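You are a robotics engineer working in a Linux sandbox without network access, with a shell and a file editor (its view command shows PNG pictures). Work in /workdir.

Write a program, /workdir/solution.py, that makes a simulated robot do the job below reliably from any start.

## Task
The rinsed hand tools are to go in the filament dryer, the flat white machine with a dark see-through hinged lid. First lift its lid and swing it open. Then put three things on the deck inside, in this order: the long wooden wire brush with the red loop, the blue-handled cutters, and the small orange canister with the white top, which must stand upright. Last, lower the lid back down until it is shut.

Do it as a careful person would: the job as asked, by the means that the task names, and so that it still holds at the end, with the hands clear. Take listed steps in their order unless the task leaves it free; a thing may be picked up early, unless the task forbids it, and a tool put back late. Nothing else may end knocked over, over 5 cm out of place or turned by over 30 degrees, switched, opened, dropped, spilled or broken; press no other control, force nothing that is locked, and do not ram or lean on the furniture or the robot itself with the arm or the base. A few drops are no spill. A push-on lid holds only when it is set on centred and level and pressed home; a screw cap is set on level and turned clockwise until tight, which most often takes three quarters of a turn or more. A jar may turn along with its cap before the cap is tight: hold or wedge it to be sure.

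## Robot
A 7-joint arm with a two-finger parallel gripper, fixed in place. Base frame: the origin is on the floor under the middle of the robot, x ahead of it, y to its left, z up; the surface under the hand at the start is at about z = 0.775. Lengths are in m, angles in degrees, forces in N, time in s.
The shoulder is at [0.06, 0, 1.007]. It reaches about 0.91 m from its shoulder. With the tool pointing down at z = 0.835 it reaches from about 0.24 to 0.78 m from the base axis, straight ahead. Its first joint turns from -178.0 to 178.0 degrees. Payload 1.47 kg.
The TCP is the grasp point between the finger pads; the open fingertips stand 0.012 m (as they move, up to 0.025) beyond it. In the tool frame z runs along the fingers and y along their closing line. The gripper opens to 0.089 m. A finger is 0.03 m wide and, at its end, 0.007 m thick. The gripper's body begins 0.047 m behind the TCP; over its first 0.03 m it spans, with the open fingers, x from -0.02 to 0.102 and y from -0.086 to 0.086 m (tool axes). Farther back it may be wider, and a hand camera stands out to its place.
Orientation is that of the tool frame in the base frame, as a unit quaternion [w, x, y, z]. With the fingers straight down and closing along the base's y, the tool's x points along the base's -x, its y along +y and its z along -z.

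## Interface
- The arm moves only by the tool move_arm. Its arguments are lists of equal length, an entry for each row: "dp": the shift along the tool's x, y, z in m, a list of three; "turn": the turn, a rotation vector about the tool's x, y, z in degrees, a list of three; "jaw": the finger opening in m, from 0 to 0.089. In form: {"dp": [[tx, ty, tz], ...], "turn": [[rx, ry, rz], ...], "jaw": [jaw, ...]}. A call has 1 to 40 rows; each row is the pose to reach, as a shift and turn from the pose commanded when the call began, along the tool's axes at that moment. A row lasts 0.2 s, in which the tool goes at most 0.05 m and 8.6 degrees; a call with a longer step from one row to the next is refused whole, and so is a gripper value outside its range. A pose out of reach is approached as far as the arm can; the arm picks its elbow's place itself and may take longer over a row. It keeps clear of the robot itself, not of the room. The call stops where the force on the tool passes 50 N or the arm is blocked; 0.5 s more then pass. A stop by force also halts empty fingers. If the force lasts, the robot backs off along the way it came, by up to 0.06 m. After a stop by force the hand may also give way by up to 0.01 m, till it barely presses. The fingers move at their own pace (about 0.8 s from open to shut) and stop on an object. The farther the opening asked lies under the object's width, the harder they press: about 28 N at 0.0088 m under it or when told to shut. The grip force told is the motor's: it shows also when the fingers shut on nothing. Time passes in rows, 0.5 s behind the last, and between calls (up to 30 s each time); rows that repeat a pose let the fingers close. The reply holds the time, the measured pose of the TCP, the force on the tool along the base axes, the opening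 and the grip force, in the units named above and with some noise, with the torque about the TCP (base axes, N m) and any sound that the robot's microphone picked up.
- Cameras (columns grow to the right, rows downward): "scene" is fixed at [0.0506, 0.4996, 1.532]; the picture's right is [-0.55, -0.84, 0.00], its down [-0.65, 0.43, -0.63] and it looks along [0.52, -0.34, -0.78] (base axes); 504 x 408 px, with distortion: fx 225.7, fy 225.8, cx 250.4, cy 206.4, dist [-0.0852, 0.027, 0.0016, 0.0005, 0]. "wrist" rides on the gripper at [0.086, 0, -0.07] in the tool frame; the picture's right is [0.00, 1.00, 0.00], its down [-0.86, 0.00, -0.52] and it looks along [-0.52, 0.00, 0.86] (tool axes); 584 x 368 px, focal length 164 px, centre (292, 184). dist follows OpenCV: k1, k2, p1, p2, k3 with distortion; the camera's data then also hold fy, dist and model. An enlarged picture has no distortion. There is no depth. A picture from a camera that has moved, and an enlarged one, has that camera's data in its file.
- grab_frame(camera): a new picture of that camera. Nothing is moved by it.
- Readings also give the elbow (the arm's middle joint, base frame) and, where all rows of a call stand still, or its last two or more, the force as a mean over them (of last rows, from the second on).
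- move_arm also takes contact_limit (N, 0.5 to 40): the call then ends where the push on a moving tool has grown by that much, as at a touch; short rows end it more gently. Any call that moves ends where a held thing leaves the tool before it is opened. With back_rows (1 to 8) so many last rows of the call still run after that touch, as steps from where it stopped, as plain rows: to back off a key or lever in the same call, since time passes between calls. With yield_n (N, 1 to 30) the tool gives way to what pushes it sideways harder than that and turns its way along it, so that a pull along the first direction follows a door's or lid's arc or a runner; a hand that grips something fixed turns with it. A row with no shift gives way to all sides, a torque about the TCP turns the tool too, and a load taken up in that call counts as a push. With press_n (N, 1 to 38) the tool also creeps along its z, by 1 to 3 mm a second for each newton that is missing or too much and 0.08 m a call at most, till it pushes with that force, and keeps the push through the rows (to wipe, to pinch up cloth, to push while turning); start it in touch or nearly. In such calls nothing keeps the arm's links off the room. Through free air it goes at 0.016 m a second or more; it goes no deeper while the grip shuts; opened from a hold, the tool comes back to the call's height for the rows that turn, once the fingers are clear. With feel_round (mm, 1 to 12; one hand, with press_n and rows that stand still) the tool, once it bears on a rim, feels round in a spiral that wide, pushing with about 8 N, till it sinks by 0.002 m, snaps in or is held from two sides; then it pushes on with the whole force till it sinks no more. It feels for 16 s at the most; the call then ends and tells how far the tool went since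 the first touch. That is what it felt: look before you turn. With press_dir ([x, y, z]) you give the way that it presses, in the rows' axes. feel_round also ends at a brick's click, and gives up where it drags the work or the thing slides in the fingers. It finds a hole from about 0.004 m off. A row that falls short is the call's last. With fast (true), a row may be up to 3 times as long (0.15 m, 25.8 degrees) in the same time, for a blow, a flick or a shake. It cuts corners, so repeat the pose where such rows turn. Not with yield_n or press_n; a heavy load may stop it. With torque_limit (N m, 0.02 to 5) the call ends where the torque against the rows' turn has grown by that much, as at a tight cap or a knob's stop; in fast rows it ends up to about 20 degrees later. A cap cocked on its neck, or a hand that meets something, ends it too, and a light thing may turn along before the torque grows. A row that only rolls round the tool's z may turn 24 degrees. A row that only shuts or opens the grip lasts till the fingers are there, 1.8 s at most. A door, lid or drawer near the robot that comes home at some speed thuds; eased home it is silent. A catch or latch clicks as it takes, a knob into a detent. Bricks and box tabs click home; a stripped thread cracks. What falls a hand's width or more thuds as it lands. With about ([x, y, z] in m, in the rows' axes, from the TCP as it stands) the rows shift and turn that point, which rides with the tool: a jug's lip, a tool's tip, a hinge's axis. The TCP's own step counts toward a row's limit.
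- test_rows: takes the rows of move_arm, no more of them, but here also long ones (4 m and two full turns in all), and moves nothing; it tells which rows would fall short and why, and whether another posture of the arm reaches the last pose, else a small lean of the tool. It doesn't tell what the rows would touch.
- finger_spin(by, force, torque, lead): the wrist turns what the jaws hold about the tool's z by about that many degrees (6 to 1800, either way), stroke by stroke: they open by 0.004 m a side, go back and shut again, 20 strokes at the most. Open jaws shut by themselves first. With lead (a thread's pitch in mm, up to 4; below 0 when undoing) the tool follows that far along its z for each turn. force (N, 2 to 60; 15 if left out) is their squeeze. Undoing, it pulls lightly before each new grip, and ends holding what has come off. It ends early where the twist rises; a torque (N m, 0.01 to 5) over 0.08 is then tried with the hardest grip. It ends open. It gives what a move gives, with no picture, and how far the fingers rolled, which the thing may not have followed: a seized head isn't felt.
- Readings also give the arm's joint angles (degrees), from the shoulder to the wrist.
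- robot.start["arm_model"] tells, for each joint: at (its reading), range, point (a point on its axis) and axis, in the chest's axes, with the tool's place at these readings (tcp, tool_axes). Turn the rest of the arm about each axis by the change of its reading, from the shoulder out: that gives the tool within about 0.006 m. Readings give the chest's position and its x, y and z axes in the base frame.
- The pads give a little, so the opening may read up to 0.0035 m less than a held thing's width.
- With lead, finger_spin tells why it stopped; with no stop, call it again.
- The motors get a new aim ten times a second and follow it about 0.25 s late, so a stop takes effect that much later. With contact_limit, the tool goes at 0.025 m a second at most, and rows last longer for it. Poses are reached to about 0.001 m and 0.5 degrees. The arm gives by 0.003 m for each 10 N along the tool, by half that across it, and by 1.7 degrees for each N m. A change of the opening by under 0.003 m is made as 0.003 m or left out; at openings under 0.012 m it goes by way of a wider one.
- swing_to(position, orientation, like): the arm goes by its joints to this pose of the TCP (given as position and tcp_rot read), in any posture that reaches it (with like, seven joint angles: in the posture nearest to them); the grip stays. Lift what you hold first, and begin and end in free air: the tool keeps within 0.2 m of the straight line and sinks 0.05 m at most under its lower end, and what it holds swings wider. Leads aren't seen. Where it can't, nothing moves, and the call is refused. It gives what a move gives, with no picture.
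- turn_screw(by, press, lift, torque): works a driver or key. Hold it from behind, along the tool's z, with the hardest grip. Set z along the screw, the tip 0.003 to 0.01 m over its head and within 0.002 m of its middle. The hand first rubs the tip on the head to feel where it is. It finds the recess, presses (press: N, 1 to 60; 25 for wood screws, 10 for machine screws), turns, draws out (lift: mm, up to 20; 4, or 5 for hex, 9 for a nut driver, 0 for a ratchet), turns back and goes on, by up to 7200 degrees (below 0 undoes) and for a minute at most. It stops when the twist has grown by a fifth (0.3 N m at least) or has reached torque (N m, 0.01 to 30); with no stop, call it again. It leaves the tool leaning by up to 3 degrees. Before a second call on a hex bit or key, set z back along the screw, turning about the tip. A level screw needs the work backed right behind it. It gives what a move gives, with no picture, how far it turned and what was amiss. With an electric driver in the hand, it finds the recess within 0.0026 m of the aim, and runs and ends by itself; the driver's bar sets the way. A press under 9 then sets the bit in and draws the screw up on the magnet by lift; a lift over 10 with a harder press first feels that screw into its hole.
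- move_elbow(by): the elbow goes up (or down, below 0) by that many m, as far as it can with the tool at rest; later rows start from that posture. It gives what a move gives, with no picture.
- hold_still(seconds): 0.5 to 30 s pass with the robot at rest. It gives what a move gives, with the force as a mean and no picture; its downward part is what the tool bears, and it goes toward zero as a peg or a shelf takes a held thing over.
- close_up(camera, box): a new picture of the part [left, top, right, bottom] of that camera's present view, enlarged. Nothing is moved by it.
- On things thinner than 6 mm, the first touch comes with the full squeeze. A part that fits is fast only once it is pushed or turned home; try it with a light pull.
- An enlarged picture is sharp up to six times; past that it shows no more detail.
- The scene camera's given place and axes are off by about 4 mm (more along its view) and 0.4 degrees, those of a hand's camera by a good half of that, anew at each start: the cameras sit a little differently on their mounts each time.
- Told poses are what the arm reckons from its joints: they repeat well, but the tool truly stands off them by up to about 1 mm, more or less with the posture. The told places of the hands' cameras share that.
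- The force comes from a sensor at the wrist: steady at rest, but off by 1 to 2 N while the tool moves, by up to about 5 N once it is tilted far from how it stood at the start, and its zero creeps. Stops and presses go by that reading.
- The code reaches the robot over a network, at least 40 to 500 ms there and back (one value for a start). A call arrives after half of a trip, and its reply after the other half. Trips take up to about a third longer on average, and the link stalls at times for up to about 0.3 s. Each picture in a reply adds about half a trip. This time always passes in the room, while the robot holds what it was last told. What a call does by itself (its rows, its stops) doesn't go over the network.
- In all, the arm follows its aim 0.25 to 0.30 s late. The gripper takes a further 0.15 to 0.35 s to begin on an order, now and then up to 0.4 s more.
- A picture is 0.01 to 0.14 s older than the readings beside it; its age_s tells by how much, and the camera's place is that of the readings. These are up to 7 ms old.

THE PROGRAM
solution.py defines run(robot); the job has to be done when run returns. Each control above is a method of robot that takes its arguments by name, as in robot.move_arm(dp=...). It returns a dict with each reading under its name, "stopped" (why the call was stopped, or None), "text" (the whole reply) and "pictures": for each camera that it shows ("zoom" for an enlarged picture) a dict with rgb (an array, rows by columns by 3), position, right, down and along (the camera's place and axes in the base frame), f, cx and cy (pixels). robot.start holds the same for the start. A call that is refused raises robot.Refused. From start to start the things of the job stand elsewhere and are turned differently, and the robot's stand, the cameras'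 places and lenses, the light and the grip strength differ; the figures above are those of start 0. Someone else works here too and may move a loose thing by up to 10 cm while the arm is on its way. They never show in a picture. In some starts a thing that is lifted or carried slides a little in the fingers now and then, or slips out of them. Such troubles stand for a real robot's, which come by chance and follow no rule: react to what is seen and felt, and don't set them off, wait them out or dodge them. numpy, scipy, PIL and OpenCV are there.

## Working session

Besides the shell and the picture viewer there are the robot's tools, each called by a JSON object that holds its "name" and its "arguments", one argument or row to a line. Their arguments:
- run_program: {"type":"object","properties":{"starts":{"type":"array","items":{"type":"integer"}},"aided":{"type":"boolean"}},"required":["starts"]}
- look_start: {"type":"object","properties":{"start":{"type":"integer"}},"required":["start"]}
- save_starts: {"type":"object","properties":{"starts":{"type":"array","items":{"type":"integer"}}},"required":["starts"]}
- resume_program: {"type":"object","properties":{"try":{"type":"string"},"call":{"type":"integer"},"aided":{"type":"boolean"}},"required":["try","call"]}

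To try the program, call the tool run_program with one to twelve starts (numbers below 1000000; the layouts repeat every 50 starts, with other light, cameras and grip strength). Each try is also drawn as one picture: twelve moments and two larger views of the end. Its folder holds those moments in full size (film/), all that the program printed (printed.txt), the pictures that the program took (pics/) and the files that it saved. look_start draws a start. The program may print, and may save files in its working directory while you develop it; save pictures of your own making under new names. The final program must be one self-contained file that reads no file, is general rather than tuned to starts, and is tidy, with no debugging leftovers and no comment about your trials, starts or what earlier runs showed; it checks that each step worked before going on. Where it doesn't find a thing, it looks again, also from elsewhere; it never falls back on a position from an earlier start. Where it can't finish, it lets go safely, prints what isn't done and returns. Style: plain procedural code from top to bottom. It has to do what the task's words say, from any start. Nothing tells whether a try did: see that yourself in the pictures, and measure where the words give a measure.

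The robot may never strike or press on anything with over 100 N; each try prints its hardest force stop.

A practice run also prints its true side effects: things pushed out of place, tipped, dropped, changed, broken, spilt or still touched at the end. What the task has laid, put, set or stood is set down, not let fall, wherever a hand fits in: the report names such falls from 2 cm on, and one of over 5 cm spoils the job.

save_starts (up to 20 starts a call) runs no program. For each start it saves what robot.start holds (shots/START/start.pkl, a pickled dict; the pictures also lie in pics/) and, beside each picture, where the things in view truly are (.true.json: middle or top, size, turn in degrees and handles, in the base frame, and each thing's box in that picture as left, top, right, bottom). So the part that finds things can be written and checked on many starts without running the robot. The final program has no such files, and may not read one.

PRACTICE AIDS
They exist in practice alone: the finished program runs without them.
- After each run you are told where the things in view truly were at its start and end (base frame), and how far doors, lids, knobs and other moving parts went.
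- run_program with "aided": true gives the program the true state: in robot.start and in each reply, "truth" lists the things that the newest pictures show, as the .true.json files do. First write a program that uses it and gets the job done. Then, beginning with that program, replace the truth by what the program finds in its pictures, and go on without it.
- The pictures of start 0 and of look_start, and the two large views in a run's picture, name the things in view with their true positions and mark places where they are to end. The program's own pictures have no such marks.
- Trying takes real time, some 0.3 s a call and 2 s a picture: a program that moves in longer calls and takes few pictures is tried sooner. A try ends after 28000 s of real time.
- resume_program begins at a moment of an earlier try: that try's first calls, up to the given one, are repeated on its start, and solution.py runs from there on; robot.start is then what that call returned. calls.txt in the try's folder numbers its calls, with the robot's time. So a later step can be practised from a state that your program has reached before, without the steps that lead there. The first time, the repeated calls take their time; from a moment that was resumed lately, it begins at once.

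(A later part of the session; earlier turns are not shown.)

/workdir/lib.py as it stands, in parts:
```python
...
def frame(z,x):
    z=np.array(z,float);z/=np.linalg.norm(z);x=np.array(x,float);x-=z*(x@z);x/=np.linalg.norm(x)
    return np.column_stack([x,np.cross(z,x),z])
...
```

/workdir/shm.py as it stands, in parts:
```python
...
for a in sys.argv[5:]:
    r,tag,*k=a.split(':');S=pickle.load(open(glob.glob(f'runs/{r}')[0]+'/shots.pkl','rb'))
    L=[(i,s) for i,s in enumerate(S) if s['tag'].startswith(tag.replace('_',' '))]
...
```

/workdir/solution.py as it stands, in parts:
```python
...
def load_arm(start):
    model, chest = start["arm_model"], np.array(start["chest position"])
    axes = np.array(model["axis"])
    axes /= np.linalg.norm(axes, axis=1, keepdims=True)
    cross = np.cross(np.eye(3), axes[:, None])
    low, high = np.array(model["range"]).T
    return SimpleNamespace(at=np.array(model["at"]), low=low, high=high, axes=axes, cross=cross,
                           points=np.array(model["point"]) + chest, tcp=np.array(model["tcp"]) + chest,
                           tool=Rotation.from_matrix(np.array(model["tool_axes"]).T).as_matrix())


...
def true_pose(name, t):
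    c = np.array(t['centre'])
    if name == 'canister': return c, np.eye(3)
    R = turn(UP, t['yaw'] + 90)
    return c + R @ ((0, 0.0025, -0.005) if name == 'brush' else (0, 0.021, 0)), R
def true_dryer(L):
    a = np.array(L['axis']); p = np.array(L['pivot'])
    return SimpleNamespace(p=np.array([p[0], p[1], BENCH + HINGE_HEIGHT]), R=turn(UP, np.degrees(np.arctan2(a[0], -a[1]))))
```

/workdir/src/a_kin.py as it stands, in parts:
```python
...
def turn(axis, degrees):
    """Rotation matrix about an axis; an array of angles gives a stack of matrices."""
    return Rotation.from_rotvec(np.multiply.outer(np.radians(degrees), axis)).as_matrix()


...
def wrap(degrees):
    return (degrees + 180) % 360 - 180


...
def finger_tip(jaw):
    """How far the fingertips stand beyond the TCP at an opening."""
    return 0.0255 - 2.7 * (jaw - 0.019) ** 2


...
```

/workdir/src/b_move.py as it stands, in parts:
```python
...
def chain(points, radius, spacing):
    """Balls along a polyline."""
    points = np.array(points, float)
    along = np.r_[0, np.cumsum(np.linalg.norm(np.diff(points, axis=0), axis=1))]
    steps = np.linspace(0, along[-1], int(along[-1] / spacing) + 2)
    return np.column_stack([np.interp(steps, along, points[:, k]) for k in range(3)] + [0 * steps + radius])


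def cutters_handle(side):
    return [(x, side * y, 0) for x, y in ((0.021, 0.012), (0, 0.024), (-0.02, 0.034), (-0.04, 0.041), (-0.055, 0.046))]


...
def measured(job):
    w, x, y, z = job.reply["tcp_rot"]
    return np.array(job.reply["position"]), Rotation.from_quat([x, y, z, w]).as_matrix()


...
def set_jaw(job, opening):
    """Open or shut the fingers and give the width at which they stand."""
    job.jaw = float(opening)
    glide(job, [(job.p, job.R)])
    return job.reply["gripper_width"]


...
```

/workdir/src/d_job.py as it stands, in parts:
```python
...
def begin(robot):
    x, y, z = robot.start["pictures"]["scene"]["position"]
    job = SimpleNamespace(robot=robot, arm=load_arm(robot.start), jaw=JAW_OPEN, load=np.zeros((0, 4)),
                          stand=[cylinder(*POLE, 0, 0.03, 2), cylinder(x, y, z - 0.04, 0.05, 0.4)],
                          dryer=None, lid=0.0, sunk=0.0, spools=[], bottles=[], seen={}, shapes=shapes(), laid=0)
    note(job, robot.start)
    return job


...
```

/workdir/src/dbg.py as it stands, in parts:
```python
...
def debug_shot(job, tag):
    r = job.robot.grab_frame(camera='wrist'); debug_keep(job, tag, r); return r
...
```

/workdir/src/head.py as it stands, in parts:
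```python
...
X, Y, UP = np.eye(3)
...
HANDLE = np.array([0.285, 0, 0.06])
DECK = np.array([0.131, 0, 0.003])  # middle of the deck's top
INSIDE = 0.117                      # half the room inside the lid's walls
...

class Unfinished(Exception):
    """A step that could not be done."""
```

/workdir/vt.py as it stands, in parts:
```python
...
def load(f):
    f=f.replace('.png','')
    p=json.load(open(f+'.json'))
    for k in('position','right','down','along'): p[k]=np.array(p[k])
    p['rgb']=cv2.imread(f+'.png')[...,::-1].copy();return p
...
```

View /workdir/v/m1.png

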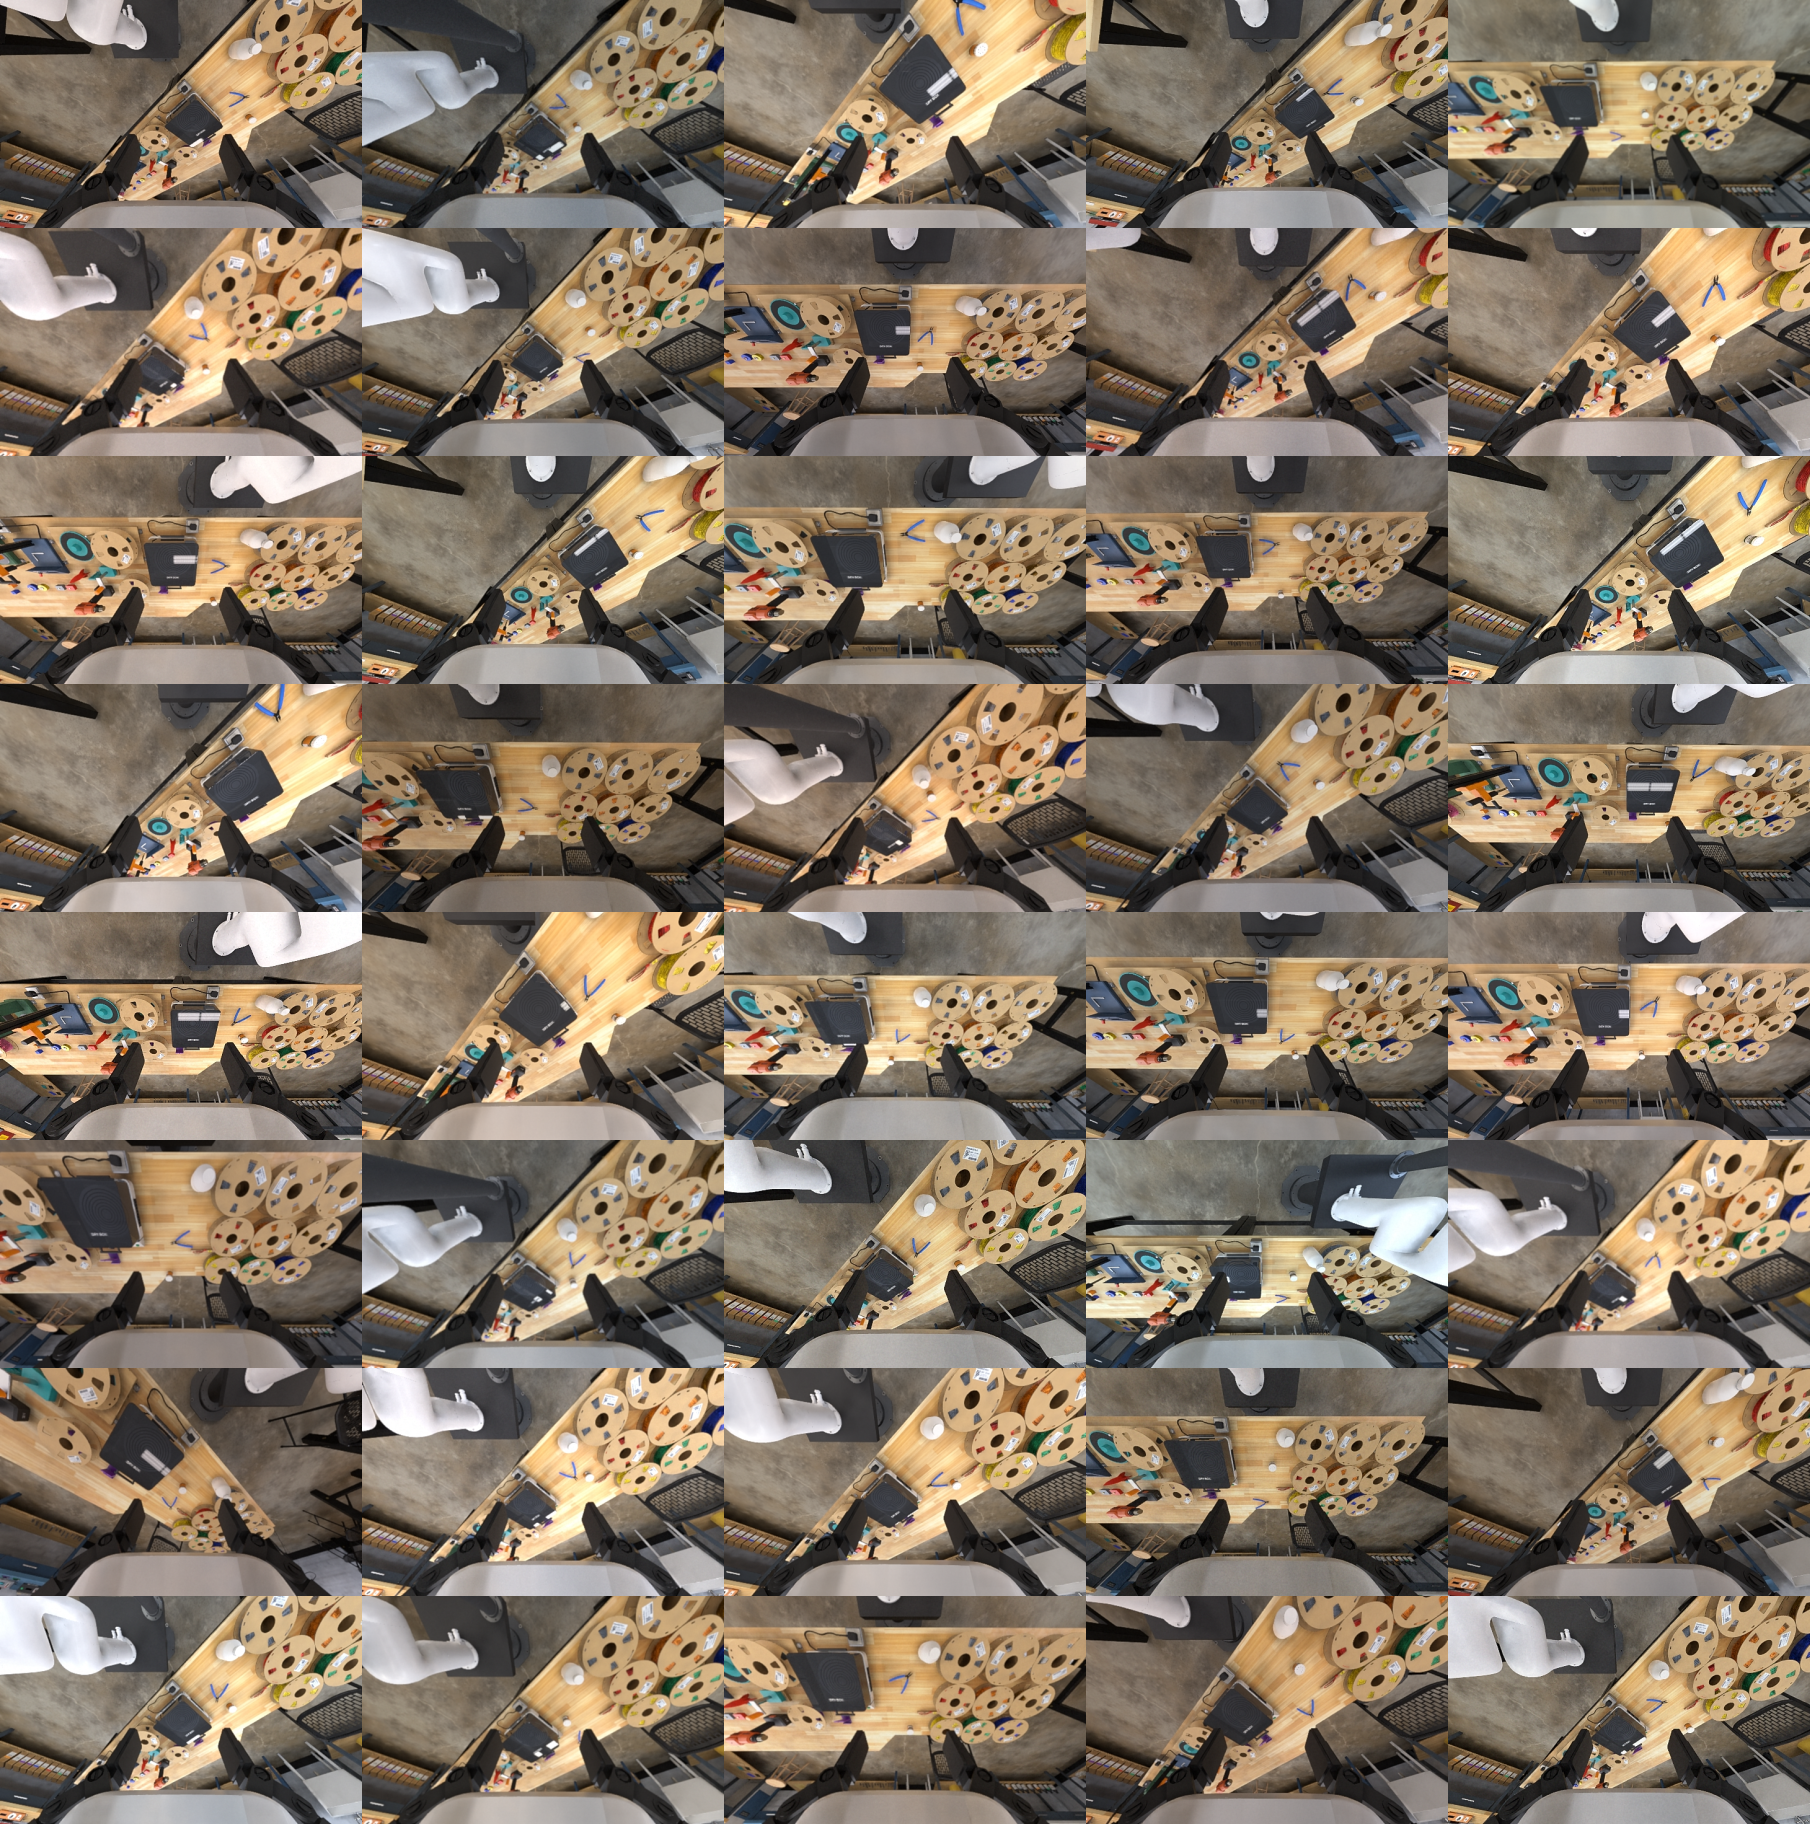

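View /workdir/v/m2.png

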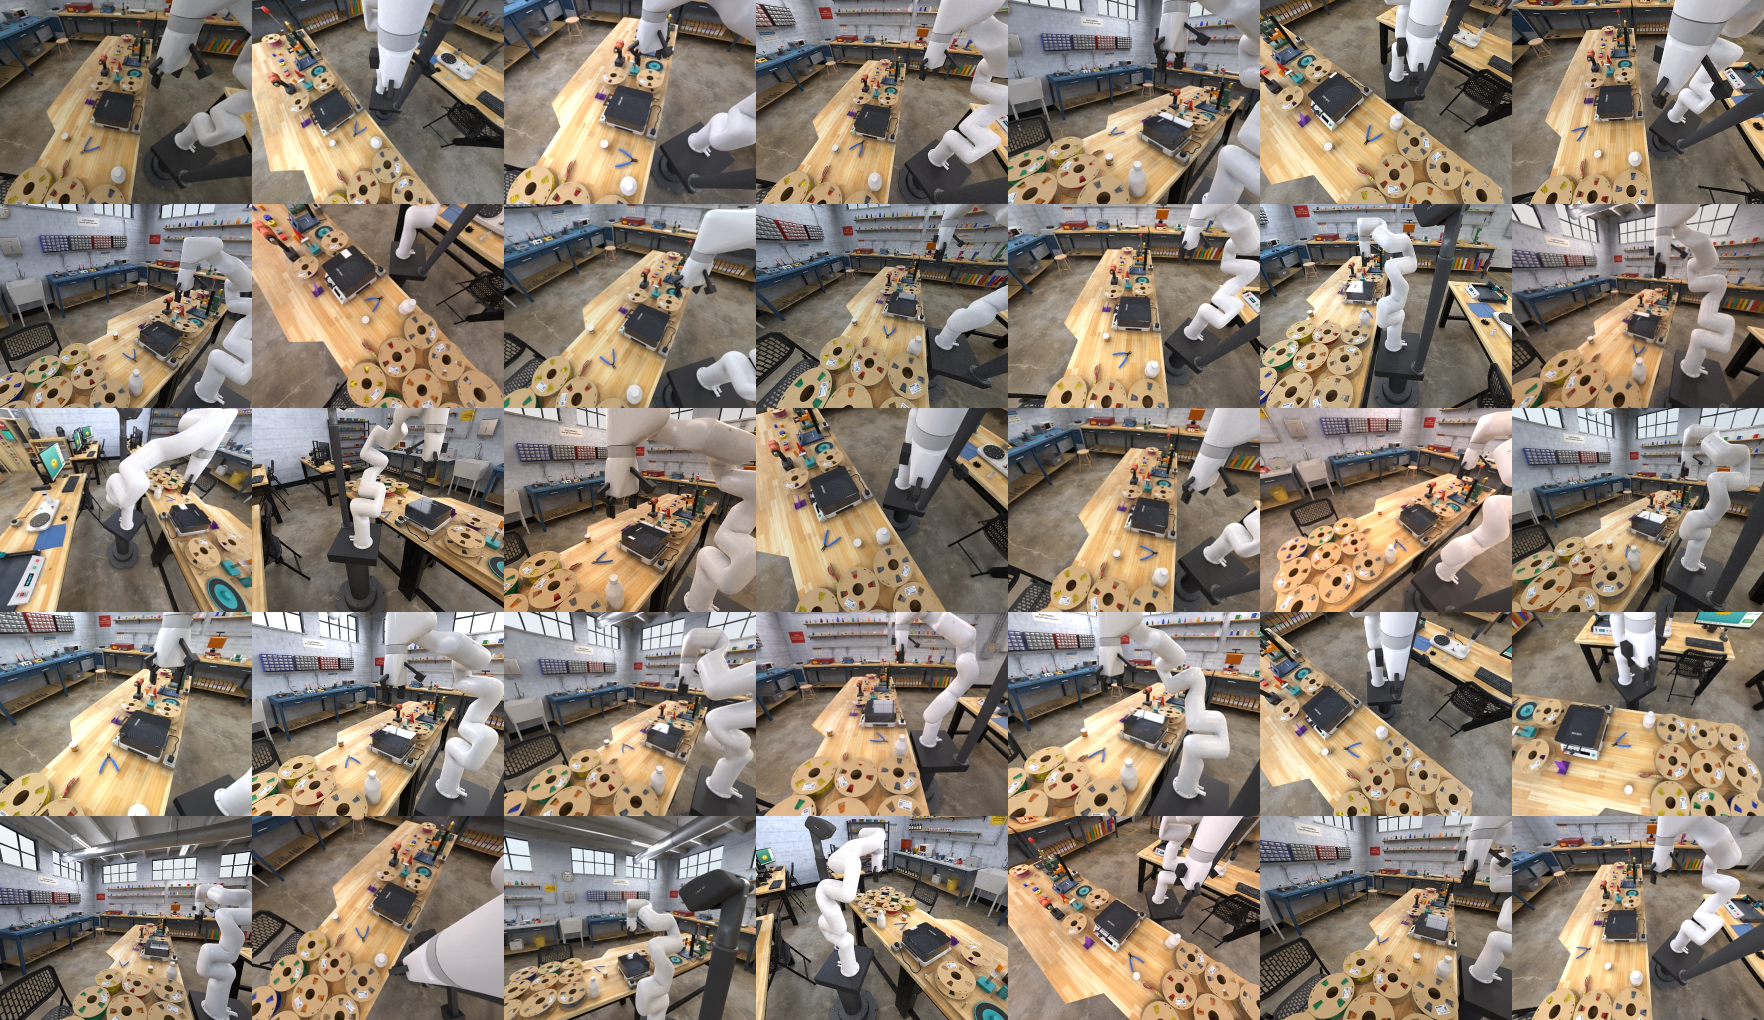

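```bash
cd /workdir && cat > dat.py <<'E'
"""access to saved shots"""
import pickle,glob,cv2,numpy as np
from scipy.spatial.transform import Rotation
def shots(pat):
    for d in sorted(glob.glob('runs/'+pat)):
        try: S=pickle.load(open(d+'/shots.pkl','rb'))
        except Exception: continue
        for k,s in enumerate(S):
            if s['cam']=='scene': continue
            s['pic']['rgb']=cv2.imdecode(s['png'],1);s['id']=d[5:]+':'+str(k);yield s
def proj(p,P):
    d=P-np.array(p['position']);z=d@np.array(p['along'])
    return p['cx']+p['f']*(d@np.array(p['right']))/z,p['cy']+p['f']*(d@np.array(p['down']))/z
def ortho(pic,p,R,xr,yr,z,res=.0005):
    x,y=np.meshgrid(np.arange(*xr,res),np.arange(yr[1],yr[0],-res));P=p+np.stack([x,y,0*x+z],-1)@R.T
    u,v=proj(pic,P);return cv2.remap(pic['rgb'],u.astype('f')-.5,v.astype('f')-.5,cv2.INTER_CUBIC)
def ticks(im,xr,yr,res,step=.02):
    im=im.copy()
    for x in np.arange(np.ceil(xr[0]/step),xr[1]/step)*step:
        for y in np.arange(np.ceil(yr[0]/step),yr[1]/step)*step:
            cv2.circle(im,(round((x-xr[0])/res),round((yr[1]-y)/res)),2 if abs(x)+abs(y)<1e-6 else 1,(0,255,0),-1)
    return im
def mont(ims,n,out):
    H=max(i.shape[0] for i in ims);W=max(i.shape[1] for i in ims)
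    ims=[cv2.copyMakeBorder(i,0,H-i.shape[0]+2,0,W-i.shape[1]+2,0) for i in ims];ims+=[ims[0]*0]*(-len(ims)%n)
    cv2.imwrite(out,np.vstack([np.hstack(ims[i:i+n]) for i in range(0,len(ims),n)])[...,::-1])
def label(im,t): cv2.putText(im,t,(2,12),0,.42,(255,255,0),1);return im
E
cat > t9.py <<'E'
exec(open('solution.py').read());from dat import *
ims=[]
for s in shots('011*'):
    if s['tag'] in('sight brush','deck') and (s['tag']!='deck' or s['id'].endswith(':9')or 'start4' in s['id']):
        t=[t for t in s['truth'] if t['name']=='brass brush']
        if not t: continue
        p,R=true_pose('brush',t[0]);xr,yr=(-.125,.125),(-.045,.035)
        ims.append(label(ticks(ortho(s['pic'],p,R,xr,yr,.004,.0004),xr,yr,.0004),f"{s['id']} {s['tag']} {t[0]['tilt']} {t[0]['foot_top_z']}"))
mont(ims[:21],3,'v/m1.png')
E
python3 t9.py
```

```text
(no output)
```

View /workdir/v/m1.png

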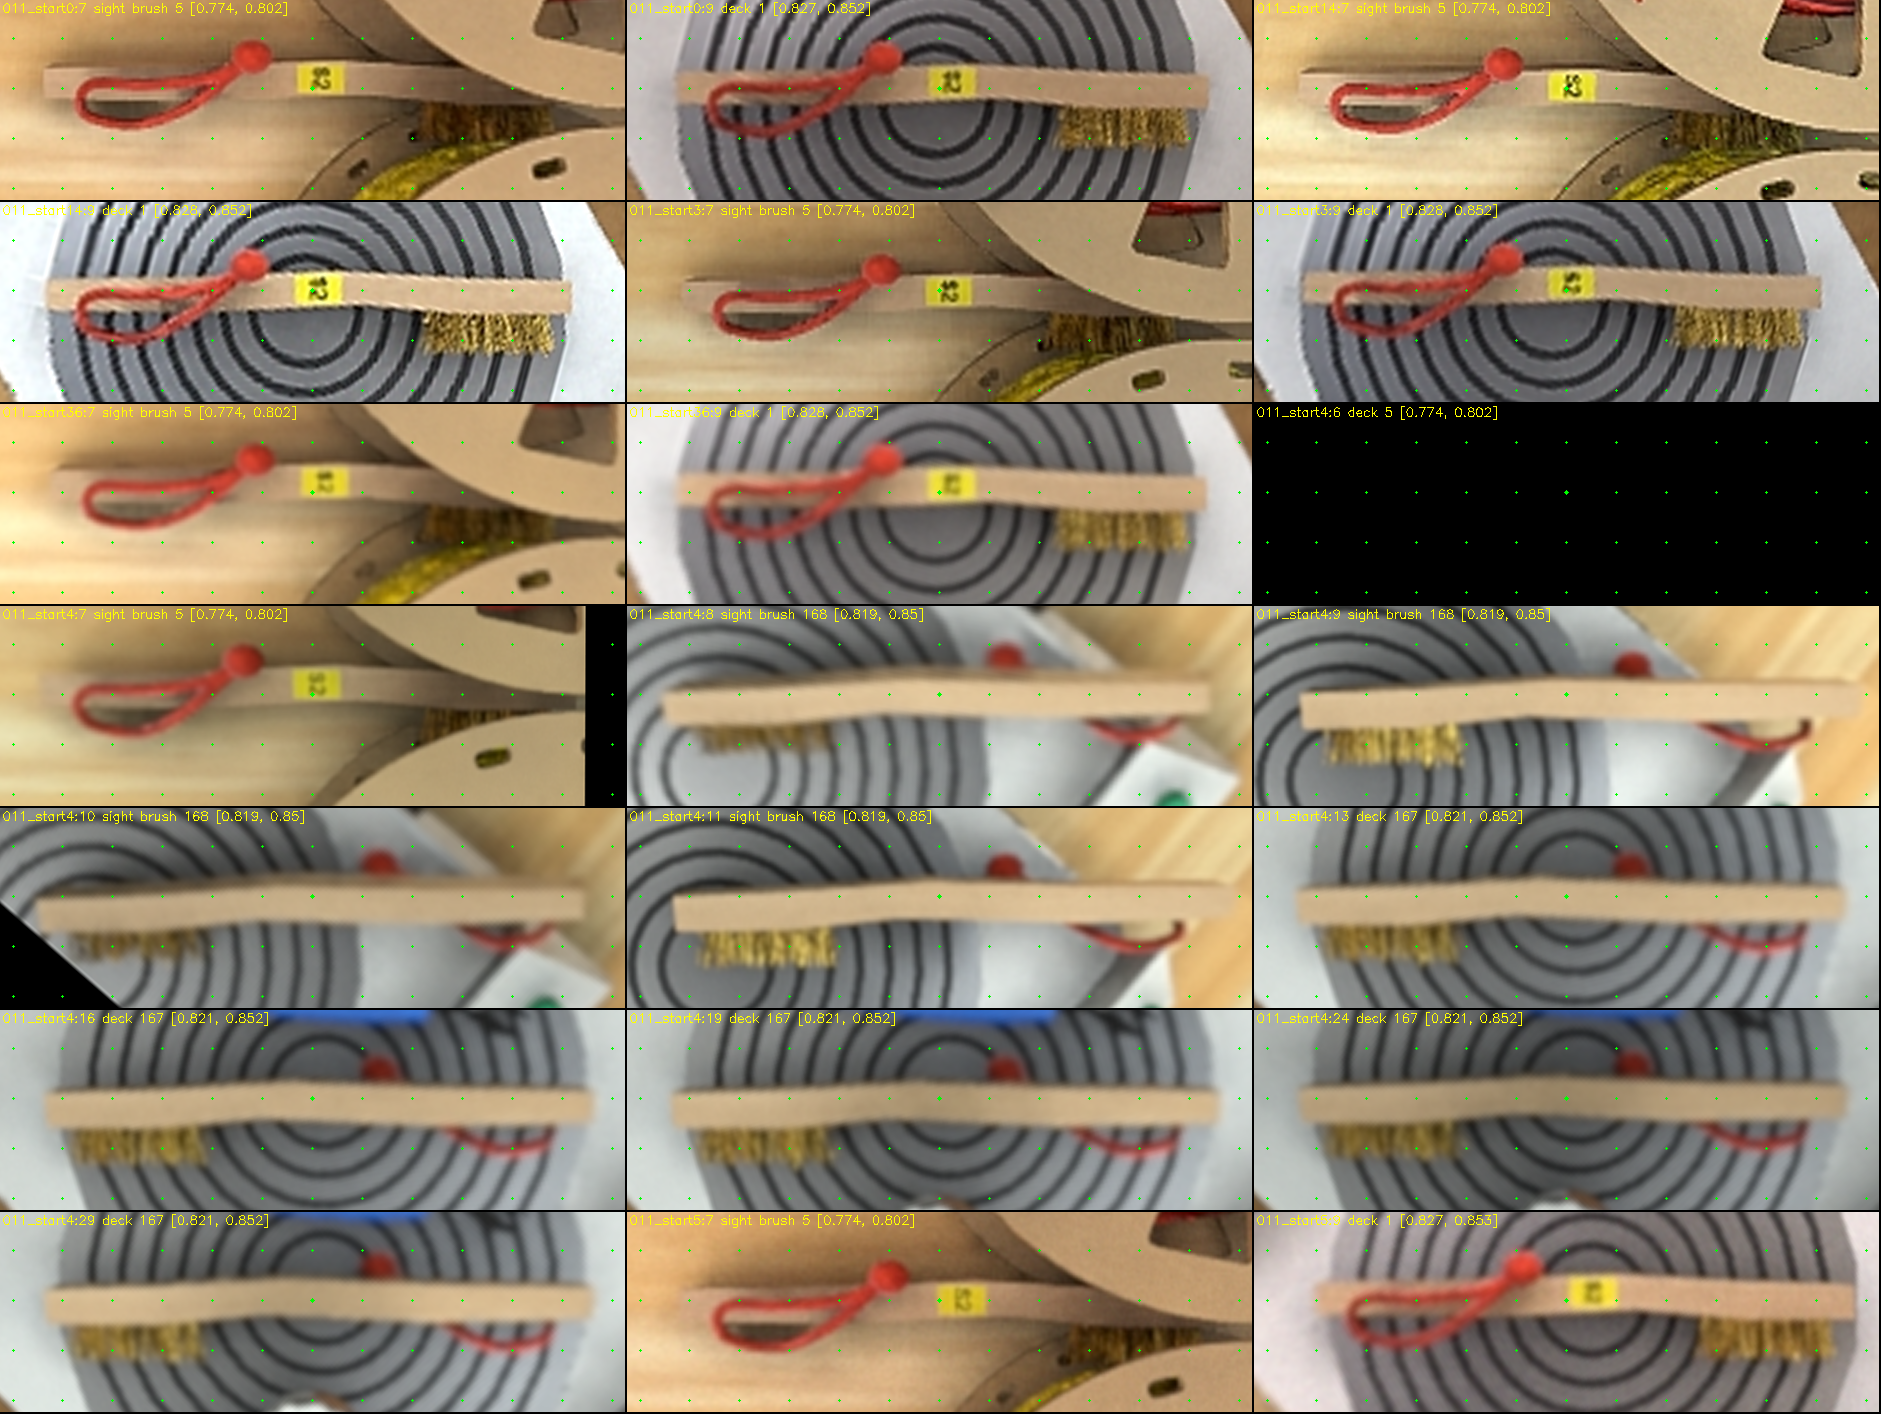

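```bash
cd /workdir && cat > t9.py <<'E'
exec(open('solution.py').read());from dat import *
ims=[];im2=[];im3=[]
for s in shots('011*'):
    if s['tag']=='sight cutters' and len(ims)<4:
        t=[t for t in s['truth'] if t['name']=='flush cutters']
        p,R=true_pose('cutters',t[0]);xr,yr=(-.08,.08),(-.06,.06)
        ims.append(label(ticks(ortho(s['pic'],p,R,xr,yr,.003,.0004),xr,yr,.0004),f"{s['id']}"))
    if s['tag'] in('sight canister','strip') and len(im2)<12:
        t=[t for t in s['truth'] if 'canis' in t['name']]
        p,R=true_pose('canister',t[0]);xr,yr=(-.052,.052),(-.05,.05)
        im2.append(label(ticks(ortho(s['pic'],p,R,xr,yr,.026,.0004),xr,yr,.0004),f"{s['id']}"))
    if s['id'].split(':')[0][-2:] in('t0','t4') and (s['tag']=='dryer' or s['id'][-2:] in(':6',':4')):
        d=true_dryer(s['all']['filament dryer lid']);xr,yr=(-.06,.36),(-.17,.17)
        im3.append(label(ticks(ortho(s['pic'],d.p,d.R,xr,yr,{'dryer':.08,'handle':.06,'deck':.003}[s['tag']],.0008),xr,yr,.0008,.05),f"{s['id']}"))
mont(ims,4,'v/a.png');mont(im2,6,'v/b.png');mont(im3,3,'v/c.png')
mont([cv2.imread(f'v/{k}.png')[...,::-1] for k in 'ab'],1,'v/m1.png')
E
python3 t9.py
```

```text
(no output)
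```

View /workdir/v/m1.png

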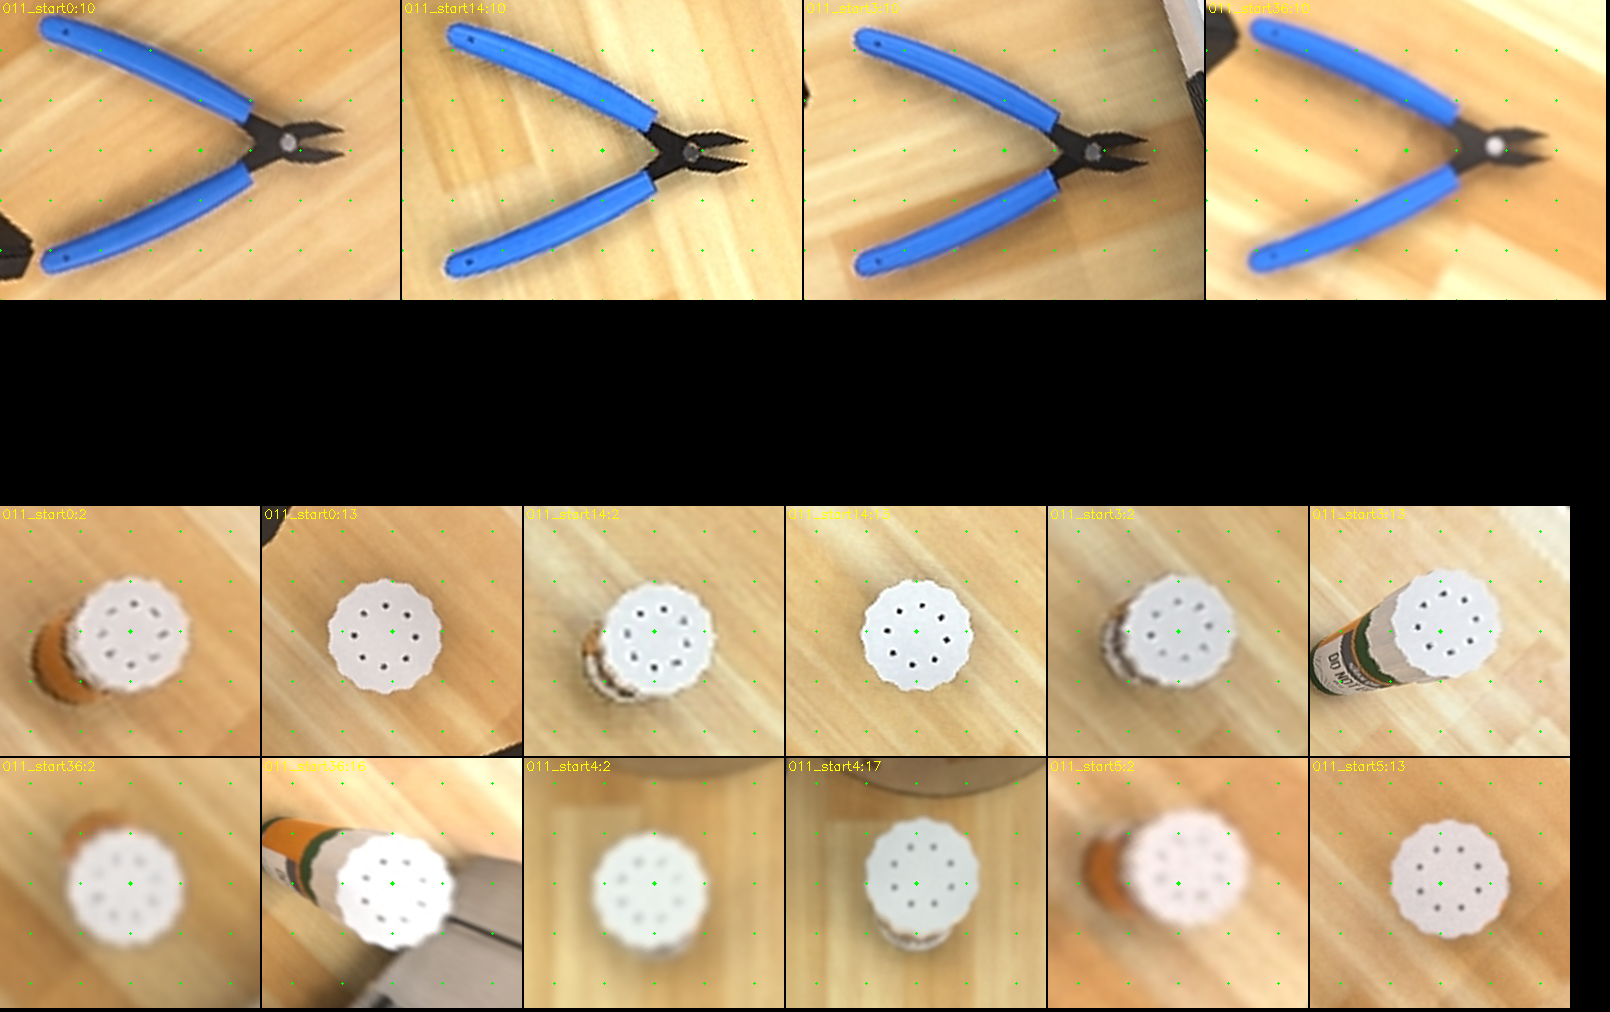

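View /workdir/v/c.png

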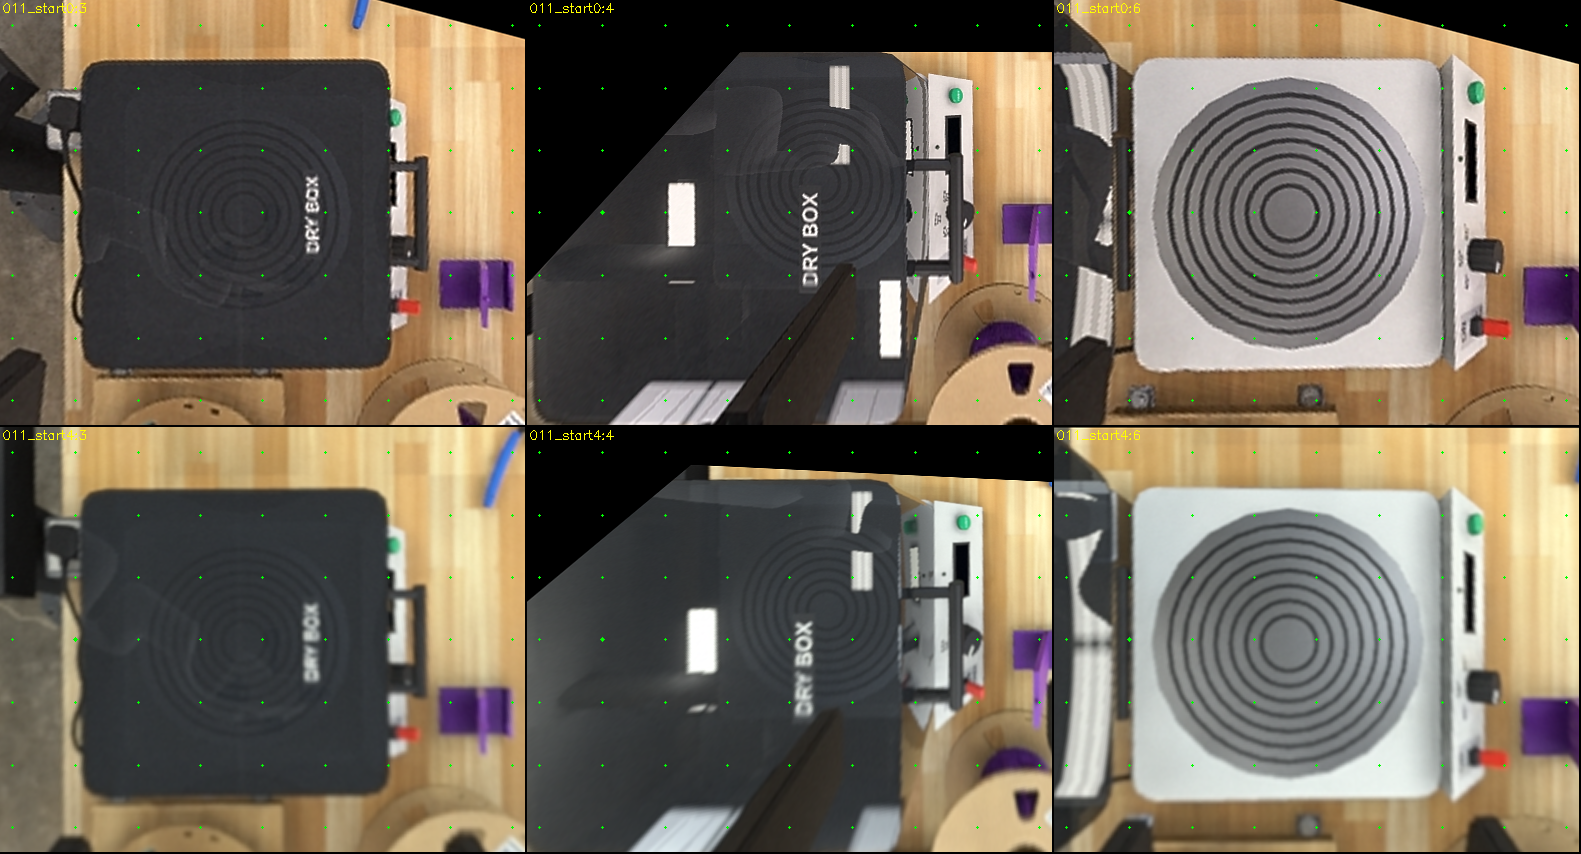

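```bash
cd /workdir && cat > src/v_match.py <<'E'


# ---------------------------------------------------------------- finding patterns in pictures

def ramp(value, low, high):
    return np.clip((value - low) / (high - low), 0, 1)


def colour_maps(rgb):
    """How well each pixel fits each colour (0 to 1), once the light is evened out by the bench's wood."""
    rgb = rgb.astype(np.float32) / 255
    hue, vivid, light = cv2.split(cv2.cvtColor(rgb, cv2.COLOR_RGB2HSV))
    wood = (np.abs(hue - 34) < 18) & (vivid > 0.18) & (vivid < 0.65) & (light > 0.35) & (light < 0.99)
    if wood.mean() > 0.02:
        rgb *= WOOD / np.median(rgb[wood & (light >= np.median(light[wood]))], axis=0)
    hue, vivid, light = cv2.split(cv2.cvtColor(rgb, cv2.COLOR_RGB2HSV))
    maps = {name: ramp(np.abs(wrap(hue - middle)), 1.6 * width, width) * ramp(vivid, least - 0.12, least)
            * ramp(light, darkest - 0.12, darkest) for name, (middle, width, least, darkest) in HUES.items()}
    maps["wood"] *= 1 - maps["orange"]
    maps["white"] = ramp(vivid, 0.2, 0.1) * ramp(light, 0.58, 0.74)
    maps["pale"] = ramp(vivid, 0.26, 0.16) * ramp(light, 0.35, 0.5)
    maps["dark"] = ramp(light, 0.55, 0.32)
    return maps


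def pixels(view, points):
    """Columns and rows at which points show."""
    right, down, depth = np.moveaxis((points - view.eye) @ view.axes, -1, 0).astype(np.float32)
    scale = view.f / np.maximum(depth, 0.001)
    return view.cx + right * scale, view.cy + down * scale


def take_in(job, picture):
    """A wrist picture as colour maps, in which the hand itself counts as unknown."""
    view = SimpleNamespace(eye=np.array(picture["position"]), f=picture["f"], cx=picture["cx"] - 0.5, cy=picture["cy"] - 0.5,
                           axes=np.array([picture["right"], picture["down"], picture["along"]]).T,
                           maps=colour_maps(picture["rgb"]))
    (p, R), jaw = measured(job), job.reply["gripper_width"]
    parts = [[(x, y, z) for x, z in ((0.022, -0.047), (-0.05, -0.04), (0.06, -0.072)) for y in (-0.09, 0.09)]]
    parts += [[(x, side * (jaw / 2 + out), z) for x in (-0.016, 0.016)
               for out, z in ((0, finger_tip(jaw)), (0.009, finger_tip(jaw)), (-0.002, -0.05), (0.045, -0.05))]
              for side in (-1, 1)]
    for part in parts:
        outline = cv2.convexHull(np.column_stack(pixels(view, p + np.array(part) @ R.T)).astype(np.int32))
        for image in view.maps.values():
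            cv2.fillConvexPoly(image, outline, UNKNOWN)
    return view


def look(job):
    return take_in(job, debug_shot(job, 'look')["pictures"]["wrist"])


def sample(view, colour, points):
    return cv2.remap(view.maps[colour], *pixels(view, points), cv2.INTER_LINEAR, borderValue=UNKNOWN)


def likeness(view, pattern, p, R):
    """How well a pattern fits at each pose, 1 at best. A pattern lists colours, each with a weight
    (below 0 where the colour must not show) and its points in the thing's frame."""
    return sum(weight * sample(view, colour, p[:, None] + points @ R.transpose(0, 2, 1)).mean(1)
               for colour, weight, points in pattern)


def scan(view, pattern, axes, middle, reach, cell, yaws):
    """Try the pattern at each yaw all over a level square. Gives the places tried, and for each
    the best likeness and its yaw."""
    margin = int(max(np.linalg.norm(points, axis=1).max() for _, _, points in pattern) / cell) + 2
    size = 2 * int(reach / cell) + 1
    steps = (np.arange(size + 2 * margin) - size // 2 - margin) * cell
    plane = middle + np.stack([*np.meshgrid(steps, steps, indexing="ij"), np.zeros(2 * steps.shape)], -1)
    layers, scores = {}, np.zeros((len(yaws), size, size), np.float32)
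    for score, R in zip(scores, turn(UP, yaws) @ axes):
        for group, (colour, weight, points) in enumerate(pattern):
            for i, j, k in np.rint(points @ R.T / (cell, cell, 2 * cell)).astype(int) + (margin, margin, 0):
                if (group, k) not in layers:
                    layer = cv2.GaussianBlur(sample(view, colour, plane + 2 * cell * k * UP), (3, 3), 0.7)
                    layers[group, k] = layer * (weight / len(points))
                score += layers[group, k][i:i + size, j:j + size]
    return plane[margin:-margin, margin:-margin], scores.max(0), np.asarray(yaws)[scores.argmax(0)]


def refine(view, pattern, p, R, spread):
    """Draw a pose onto the pattern's best fit nearby. The spread says how far to try shifts along
    and turns about x, y and z."""
    random, spread = np.random.default_rng(0), np.array(spread, float)
    middle, width = np.zeros(6), np.ones(6)
    for _ in range(8):
        tries = middle + width * random.standard_normal((200, 6))
        moves = tries * spread
        score = likeness(view, pattern, p + moves[:, :3], Rotation.from_rotvec(np.radians(moves[:, 3:])).as_matrix() @ R)
        best = tries[np.argsort(-score)[:20]]
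        middle, width = best.mean(0), 1.2 * best.std(0) + 0.03
    p, R = p + (middle * spread)[:3], Rotation.from_rotvec(np.radians(middle * spread)[3:]).as_matrix() @ R
    return SimpleNamespace(p=p, R=R, score=likeness(view, pattern, p[None], R[None])[0])


def matches(view, pattern, middle, reach, cell, yaws, axes=np.eye(3), count=4, allowed=None):
    """The best few distinct fits of a pattern at the height of middle and within reach of it."""
    places, score, yaw = scan(view, pattern, axes, middle, reach, cell, yaws)
    if allowed is not None:
        score[~allowed(places)] = -1
    found = []
    while len(found) < count and score.max() > 0:
        best = np.unravel_index(score.argmax(), score.shape)
        spread = (cell, cell, 0, 0, 0, 3 * (len(yaws) > 1))
        found.append(refine(view, pattern, places[best], turn(UP, yaw[best]) @ axes, spread))
        score[np.linalg.norm(places - places[best], axis=-1) < 8 * cell] = -1
    return sorted(found, key=lambda match: -match.score)


# ---------------------------------------------------------------- what the things look like

def line(points, z, spacing):
    return chain([(x, y, z) for x, y in points], 0, spacing)[:, :3]


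def rings(radii, z, count, x=0.0, y=0.0):
    angles = np.arange(count) * 2 * np.pi / count
    return np.array([(x + r * np.cos(a), y + r * np.sin(a), z) for r in radii for a in angles])


def patch(xs, ys, z):
    return np.array(list(product(xs, ys, [z])), float)


def square(half, z):
    """Points along the four sides of a square round the deck's middle, short of the corners."""
    side = patch([half], np.linspace(-0.095, 0.095, 7), z)
    return np.vstack(side @ turn(UP, [0, 90, 180, 270])) + DECK[0] * X


def panel_pattern():
    return [("green", 0.1, rings([0.003], -0.005, 5, 0.283, 0.098)), ("red", 0.1, line([(0.294, -0.094), (0.302, -0.094)], -0.005, 0.004))]


def shut_dryer_pattern():
    bar = np.linspace(-0.04, 0.04, 7)
    return panel_pattern() + [
        ("dark", 0.25, patch(DECK[0] + np.linspace(-0.09, 0.09, 5), np.linspace(-0.09, 0.09, 5), 0.08)),
        ("dark", 0.25, square(0.12, 0.08)), ("dark", -0.25, square(0.126, 0.08)),
        ("dark", 0.15, patch([0.282, 0.288], bar, 0.06)), ("dark", -0.15, patch([0.294], bar, 0.06)),
        ("wood", 0.15, square(0.15, 0.08))]


def deck_pattern():
    radii = 0.0222 + 0.0123 * np.arange(3, 7)
    return panel_pattern() + [
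        ("pale", 0.3, square(0.119, 0.002)), ("pale", -0.2, square(0.127, 0.002)),
        ("dark", 0.3, rings(radii, 0.003, 12, DECK[0])), ("pale", 0.2, rings(radii + 0.006, 0.003, 12, DECK[0]))]


def spool_pattern():
    return [("dark", 0.5, rings([0.008, 0.021], 0.066, 10)), ("dark", -0.3, rings([0.032], 0.066, 16)),
            ("wood", 0.5, rings([0.034, 0.083, 0.093], 0.066, 16))]


def bottle_pattern():
    body = [rings([radius], z, 10) for radius, z in ((0.033, 0.015), (0.034, 0.06), (0.033, 0.1), (0.013, 0.155))]
    return [("pale", 1, np.vstack(body)), ("pale", -0.6, rings([0.055], 0, 20))]


def brush_patterns():
    """The brush with its label up, and with its label down, when the handle hides most of the loop."""
    outer = line([(-0.091, -0.011), (-0.086, -0.017), (-0.072, -0.019), (-0.056, -0.0156), (-0.047, -0.01)], 0.007, 0.005)
    inner = line([(-0.034, 0.002), (-0.048, 0), (-0.08, -0.0015), (-0.089, -0.004)], 0.008, 0.007)
    around = line([(-0.04, 0.012), (-0.098, 0.008), (-0.098, -0.024), (-0.06, -0.027), (-0.008, -0.004), (-0.008, 0.022), (-0.03, 0.024)], 0.007, 0.012)
    bristles = patch(np.linspace(0.054, 0.096, 5), (-0.013, -0.021), 0)
    up = [("red", 0.2, rings([0.004], 0.009, 6, -0.022, 0.011)), ("red", 0.35, np.vstack([outer, inner])), ("red", -0.6, around),
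          ("yellow", 0.2, patch((-0.002, 0.012), (-0.002, 0.001, 0.004), 0.006)), ("yellow", 0.1, bristles),
          ("yellow", -0.3, patch((-0.01, 0.005, 0.02), (-0.01, 0.012), 0.006)),
          ("wood", 0.15, line([(0.02, 0.001), (0.1, -0.002)], 0.006, 0.012))]
    handle = line([(-0.1, -0.001), (0.01, 0.001), (0.103, -0.002)], -0.006, 0.012)
    down = [("red", 0.22, rings([0.002], 0.009, 6, -0.022, 0.014)), ("red", 0.28, outer), ("red", -0.6, around),
            ("yellow", 0.25, bristles), ("yellow", -0.3, patch((0.035, 0.075, 0.112), (-0.034, 0.002), 0)),
            ("wood", 0.25, handle)]
    return up, down


def cutters_pattern():
    handles = [chain(cutters_handle(side), 0, 0.009)[:, :3] + 0.003 * UP for side in (1, -1)]
    inside, beside = ([handle + offset * Y for handle in handles for offset in (-far, far)] for far in (0.003, 0.0095))
    return [("blue", 0.8, np.vstack(inside)), ("blue", -0.6, np.vstack(beside)),
            ("dark", 0.2, patch((0.025, 0.029, 0.042, 0.047), (-0.005, 0.005), 0.002))]


def canister_patterns():
    standing = [("white", 1, rings([0.006, 0.0185], 0.026, 12)), ("white", -0.9, rings([0.027], 0.026, 24))]
    return standing, standing
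E
cat > /tmp/hd.py <<'E'
s=open('/workdir/src/head.py').read()
if 'HUES' not in s:
    s=s.replace('''

class Unfinished''','''
# Colours by hue, the hue's tolerance, least saturation and least brightness.
HUES = {"red": (0, 13, 0.45, 0.25), "orange": (30, 9, 0.76, 0.35), "wood": (34, 12, 0.22, 0.45),
        "yellow": (54, 9, 0.52, 0.25), "green": (140, 35, 0.38, 0.2), "blue": (220, 16, 0.42, 0.35)}
WOOD = np.array([0.86, 0.715, 0.53])    # the bench top's colour in neutral light
UNKNOWN = 0.25                      # how well a hidden point counts as fitting any colour


class Unfinished''').replace("DECK = np.array([0.131,","DECK = np.array([0.13,")
    open('/workdir/src/head.py','w').write(s)
s=open('/workdir/src/b_move.py').read()
s=s.replace("((0.021, 0.012), (0, 0.024), (-0.02, 0.034), (-0.04, 0.041), (-0.055, 0.046))","((0.019, 0.013), (0, 0.023), (-0.02, 0.0325), (-0.04, 0.0405), (-0.057, 0.046))")
open('/workdir/src/b_move.py','w').write(s)
E
python3 /tmp/hd.py
echo 'cat src/head.py src/a_kin.py src/b_move.py src/v_match.py src/c_truth.py src/d_job.py src/dbg.py > solution.py' > mk_aided.sh; sh mk_aided.sh
cat >> dat.py <<'E'
def view_of(G,s):
    """G: globals of the solution"""
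    from types import SimpleNamespace
    p=s['pic'];A=np.array([p['right'],p['down'],p['along']]).T;M=np.array([[0,1,0],[-.857,0,-.515],[-.515,0,.857]]).T;R=Rotation.from_matrix(A@M.T);x,y,z,w=R.as_quat()
    job=SimpleNamespace(reply={'position':np.array(p['position'])-R.as_matrix()@G['CAMERA'],'tcp_rot':[w,x,y,z],'gripper_width':s['jaw']})
    return G['take_in'](job,p)
def paint(v):
    C=dict(red=(255,0,0),orange=(255,140,0),wood=(90,70,30),yellow=(255,255,0),green=(0,255,0),blue=(0,80,255),white=(150,150,150),pale=(90,90,100),dark=(0,0,70))
    return np.clip(sum(v.maps[k][...,None]*np.array(c) for k,c in C.items()),0,255).astype('uint8')
E
cat > t9.py <<'E'
exec(open('solution.py').read());from dat import *
ims=[]
want=['start0:2','start14:2','start4:2','start36:16','start14:18','start5:15','start4:24','start3:7','start36:8']
for s in shots('011*'):
    if s['id'][4:] in want or (s['id'][4:]=='start14:15'): ims+=[label(s['pic']['rgb'].copy(),s['id']),paint(view_of(globals(),s))]
mont([cv2.resize(i,None,fx=.8,fy=.8,interpolation=cv2.INTER_AREA) for i in ims],4,'v/m1.png')
E
python3 t9.py
```

```text
(no output)
```

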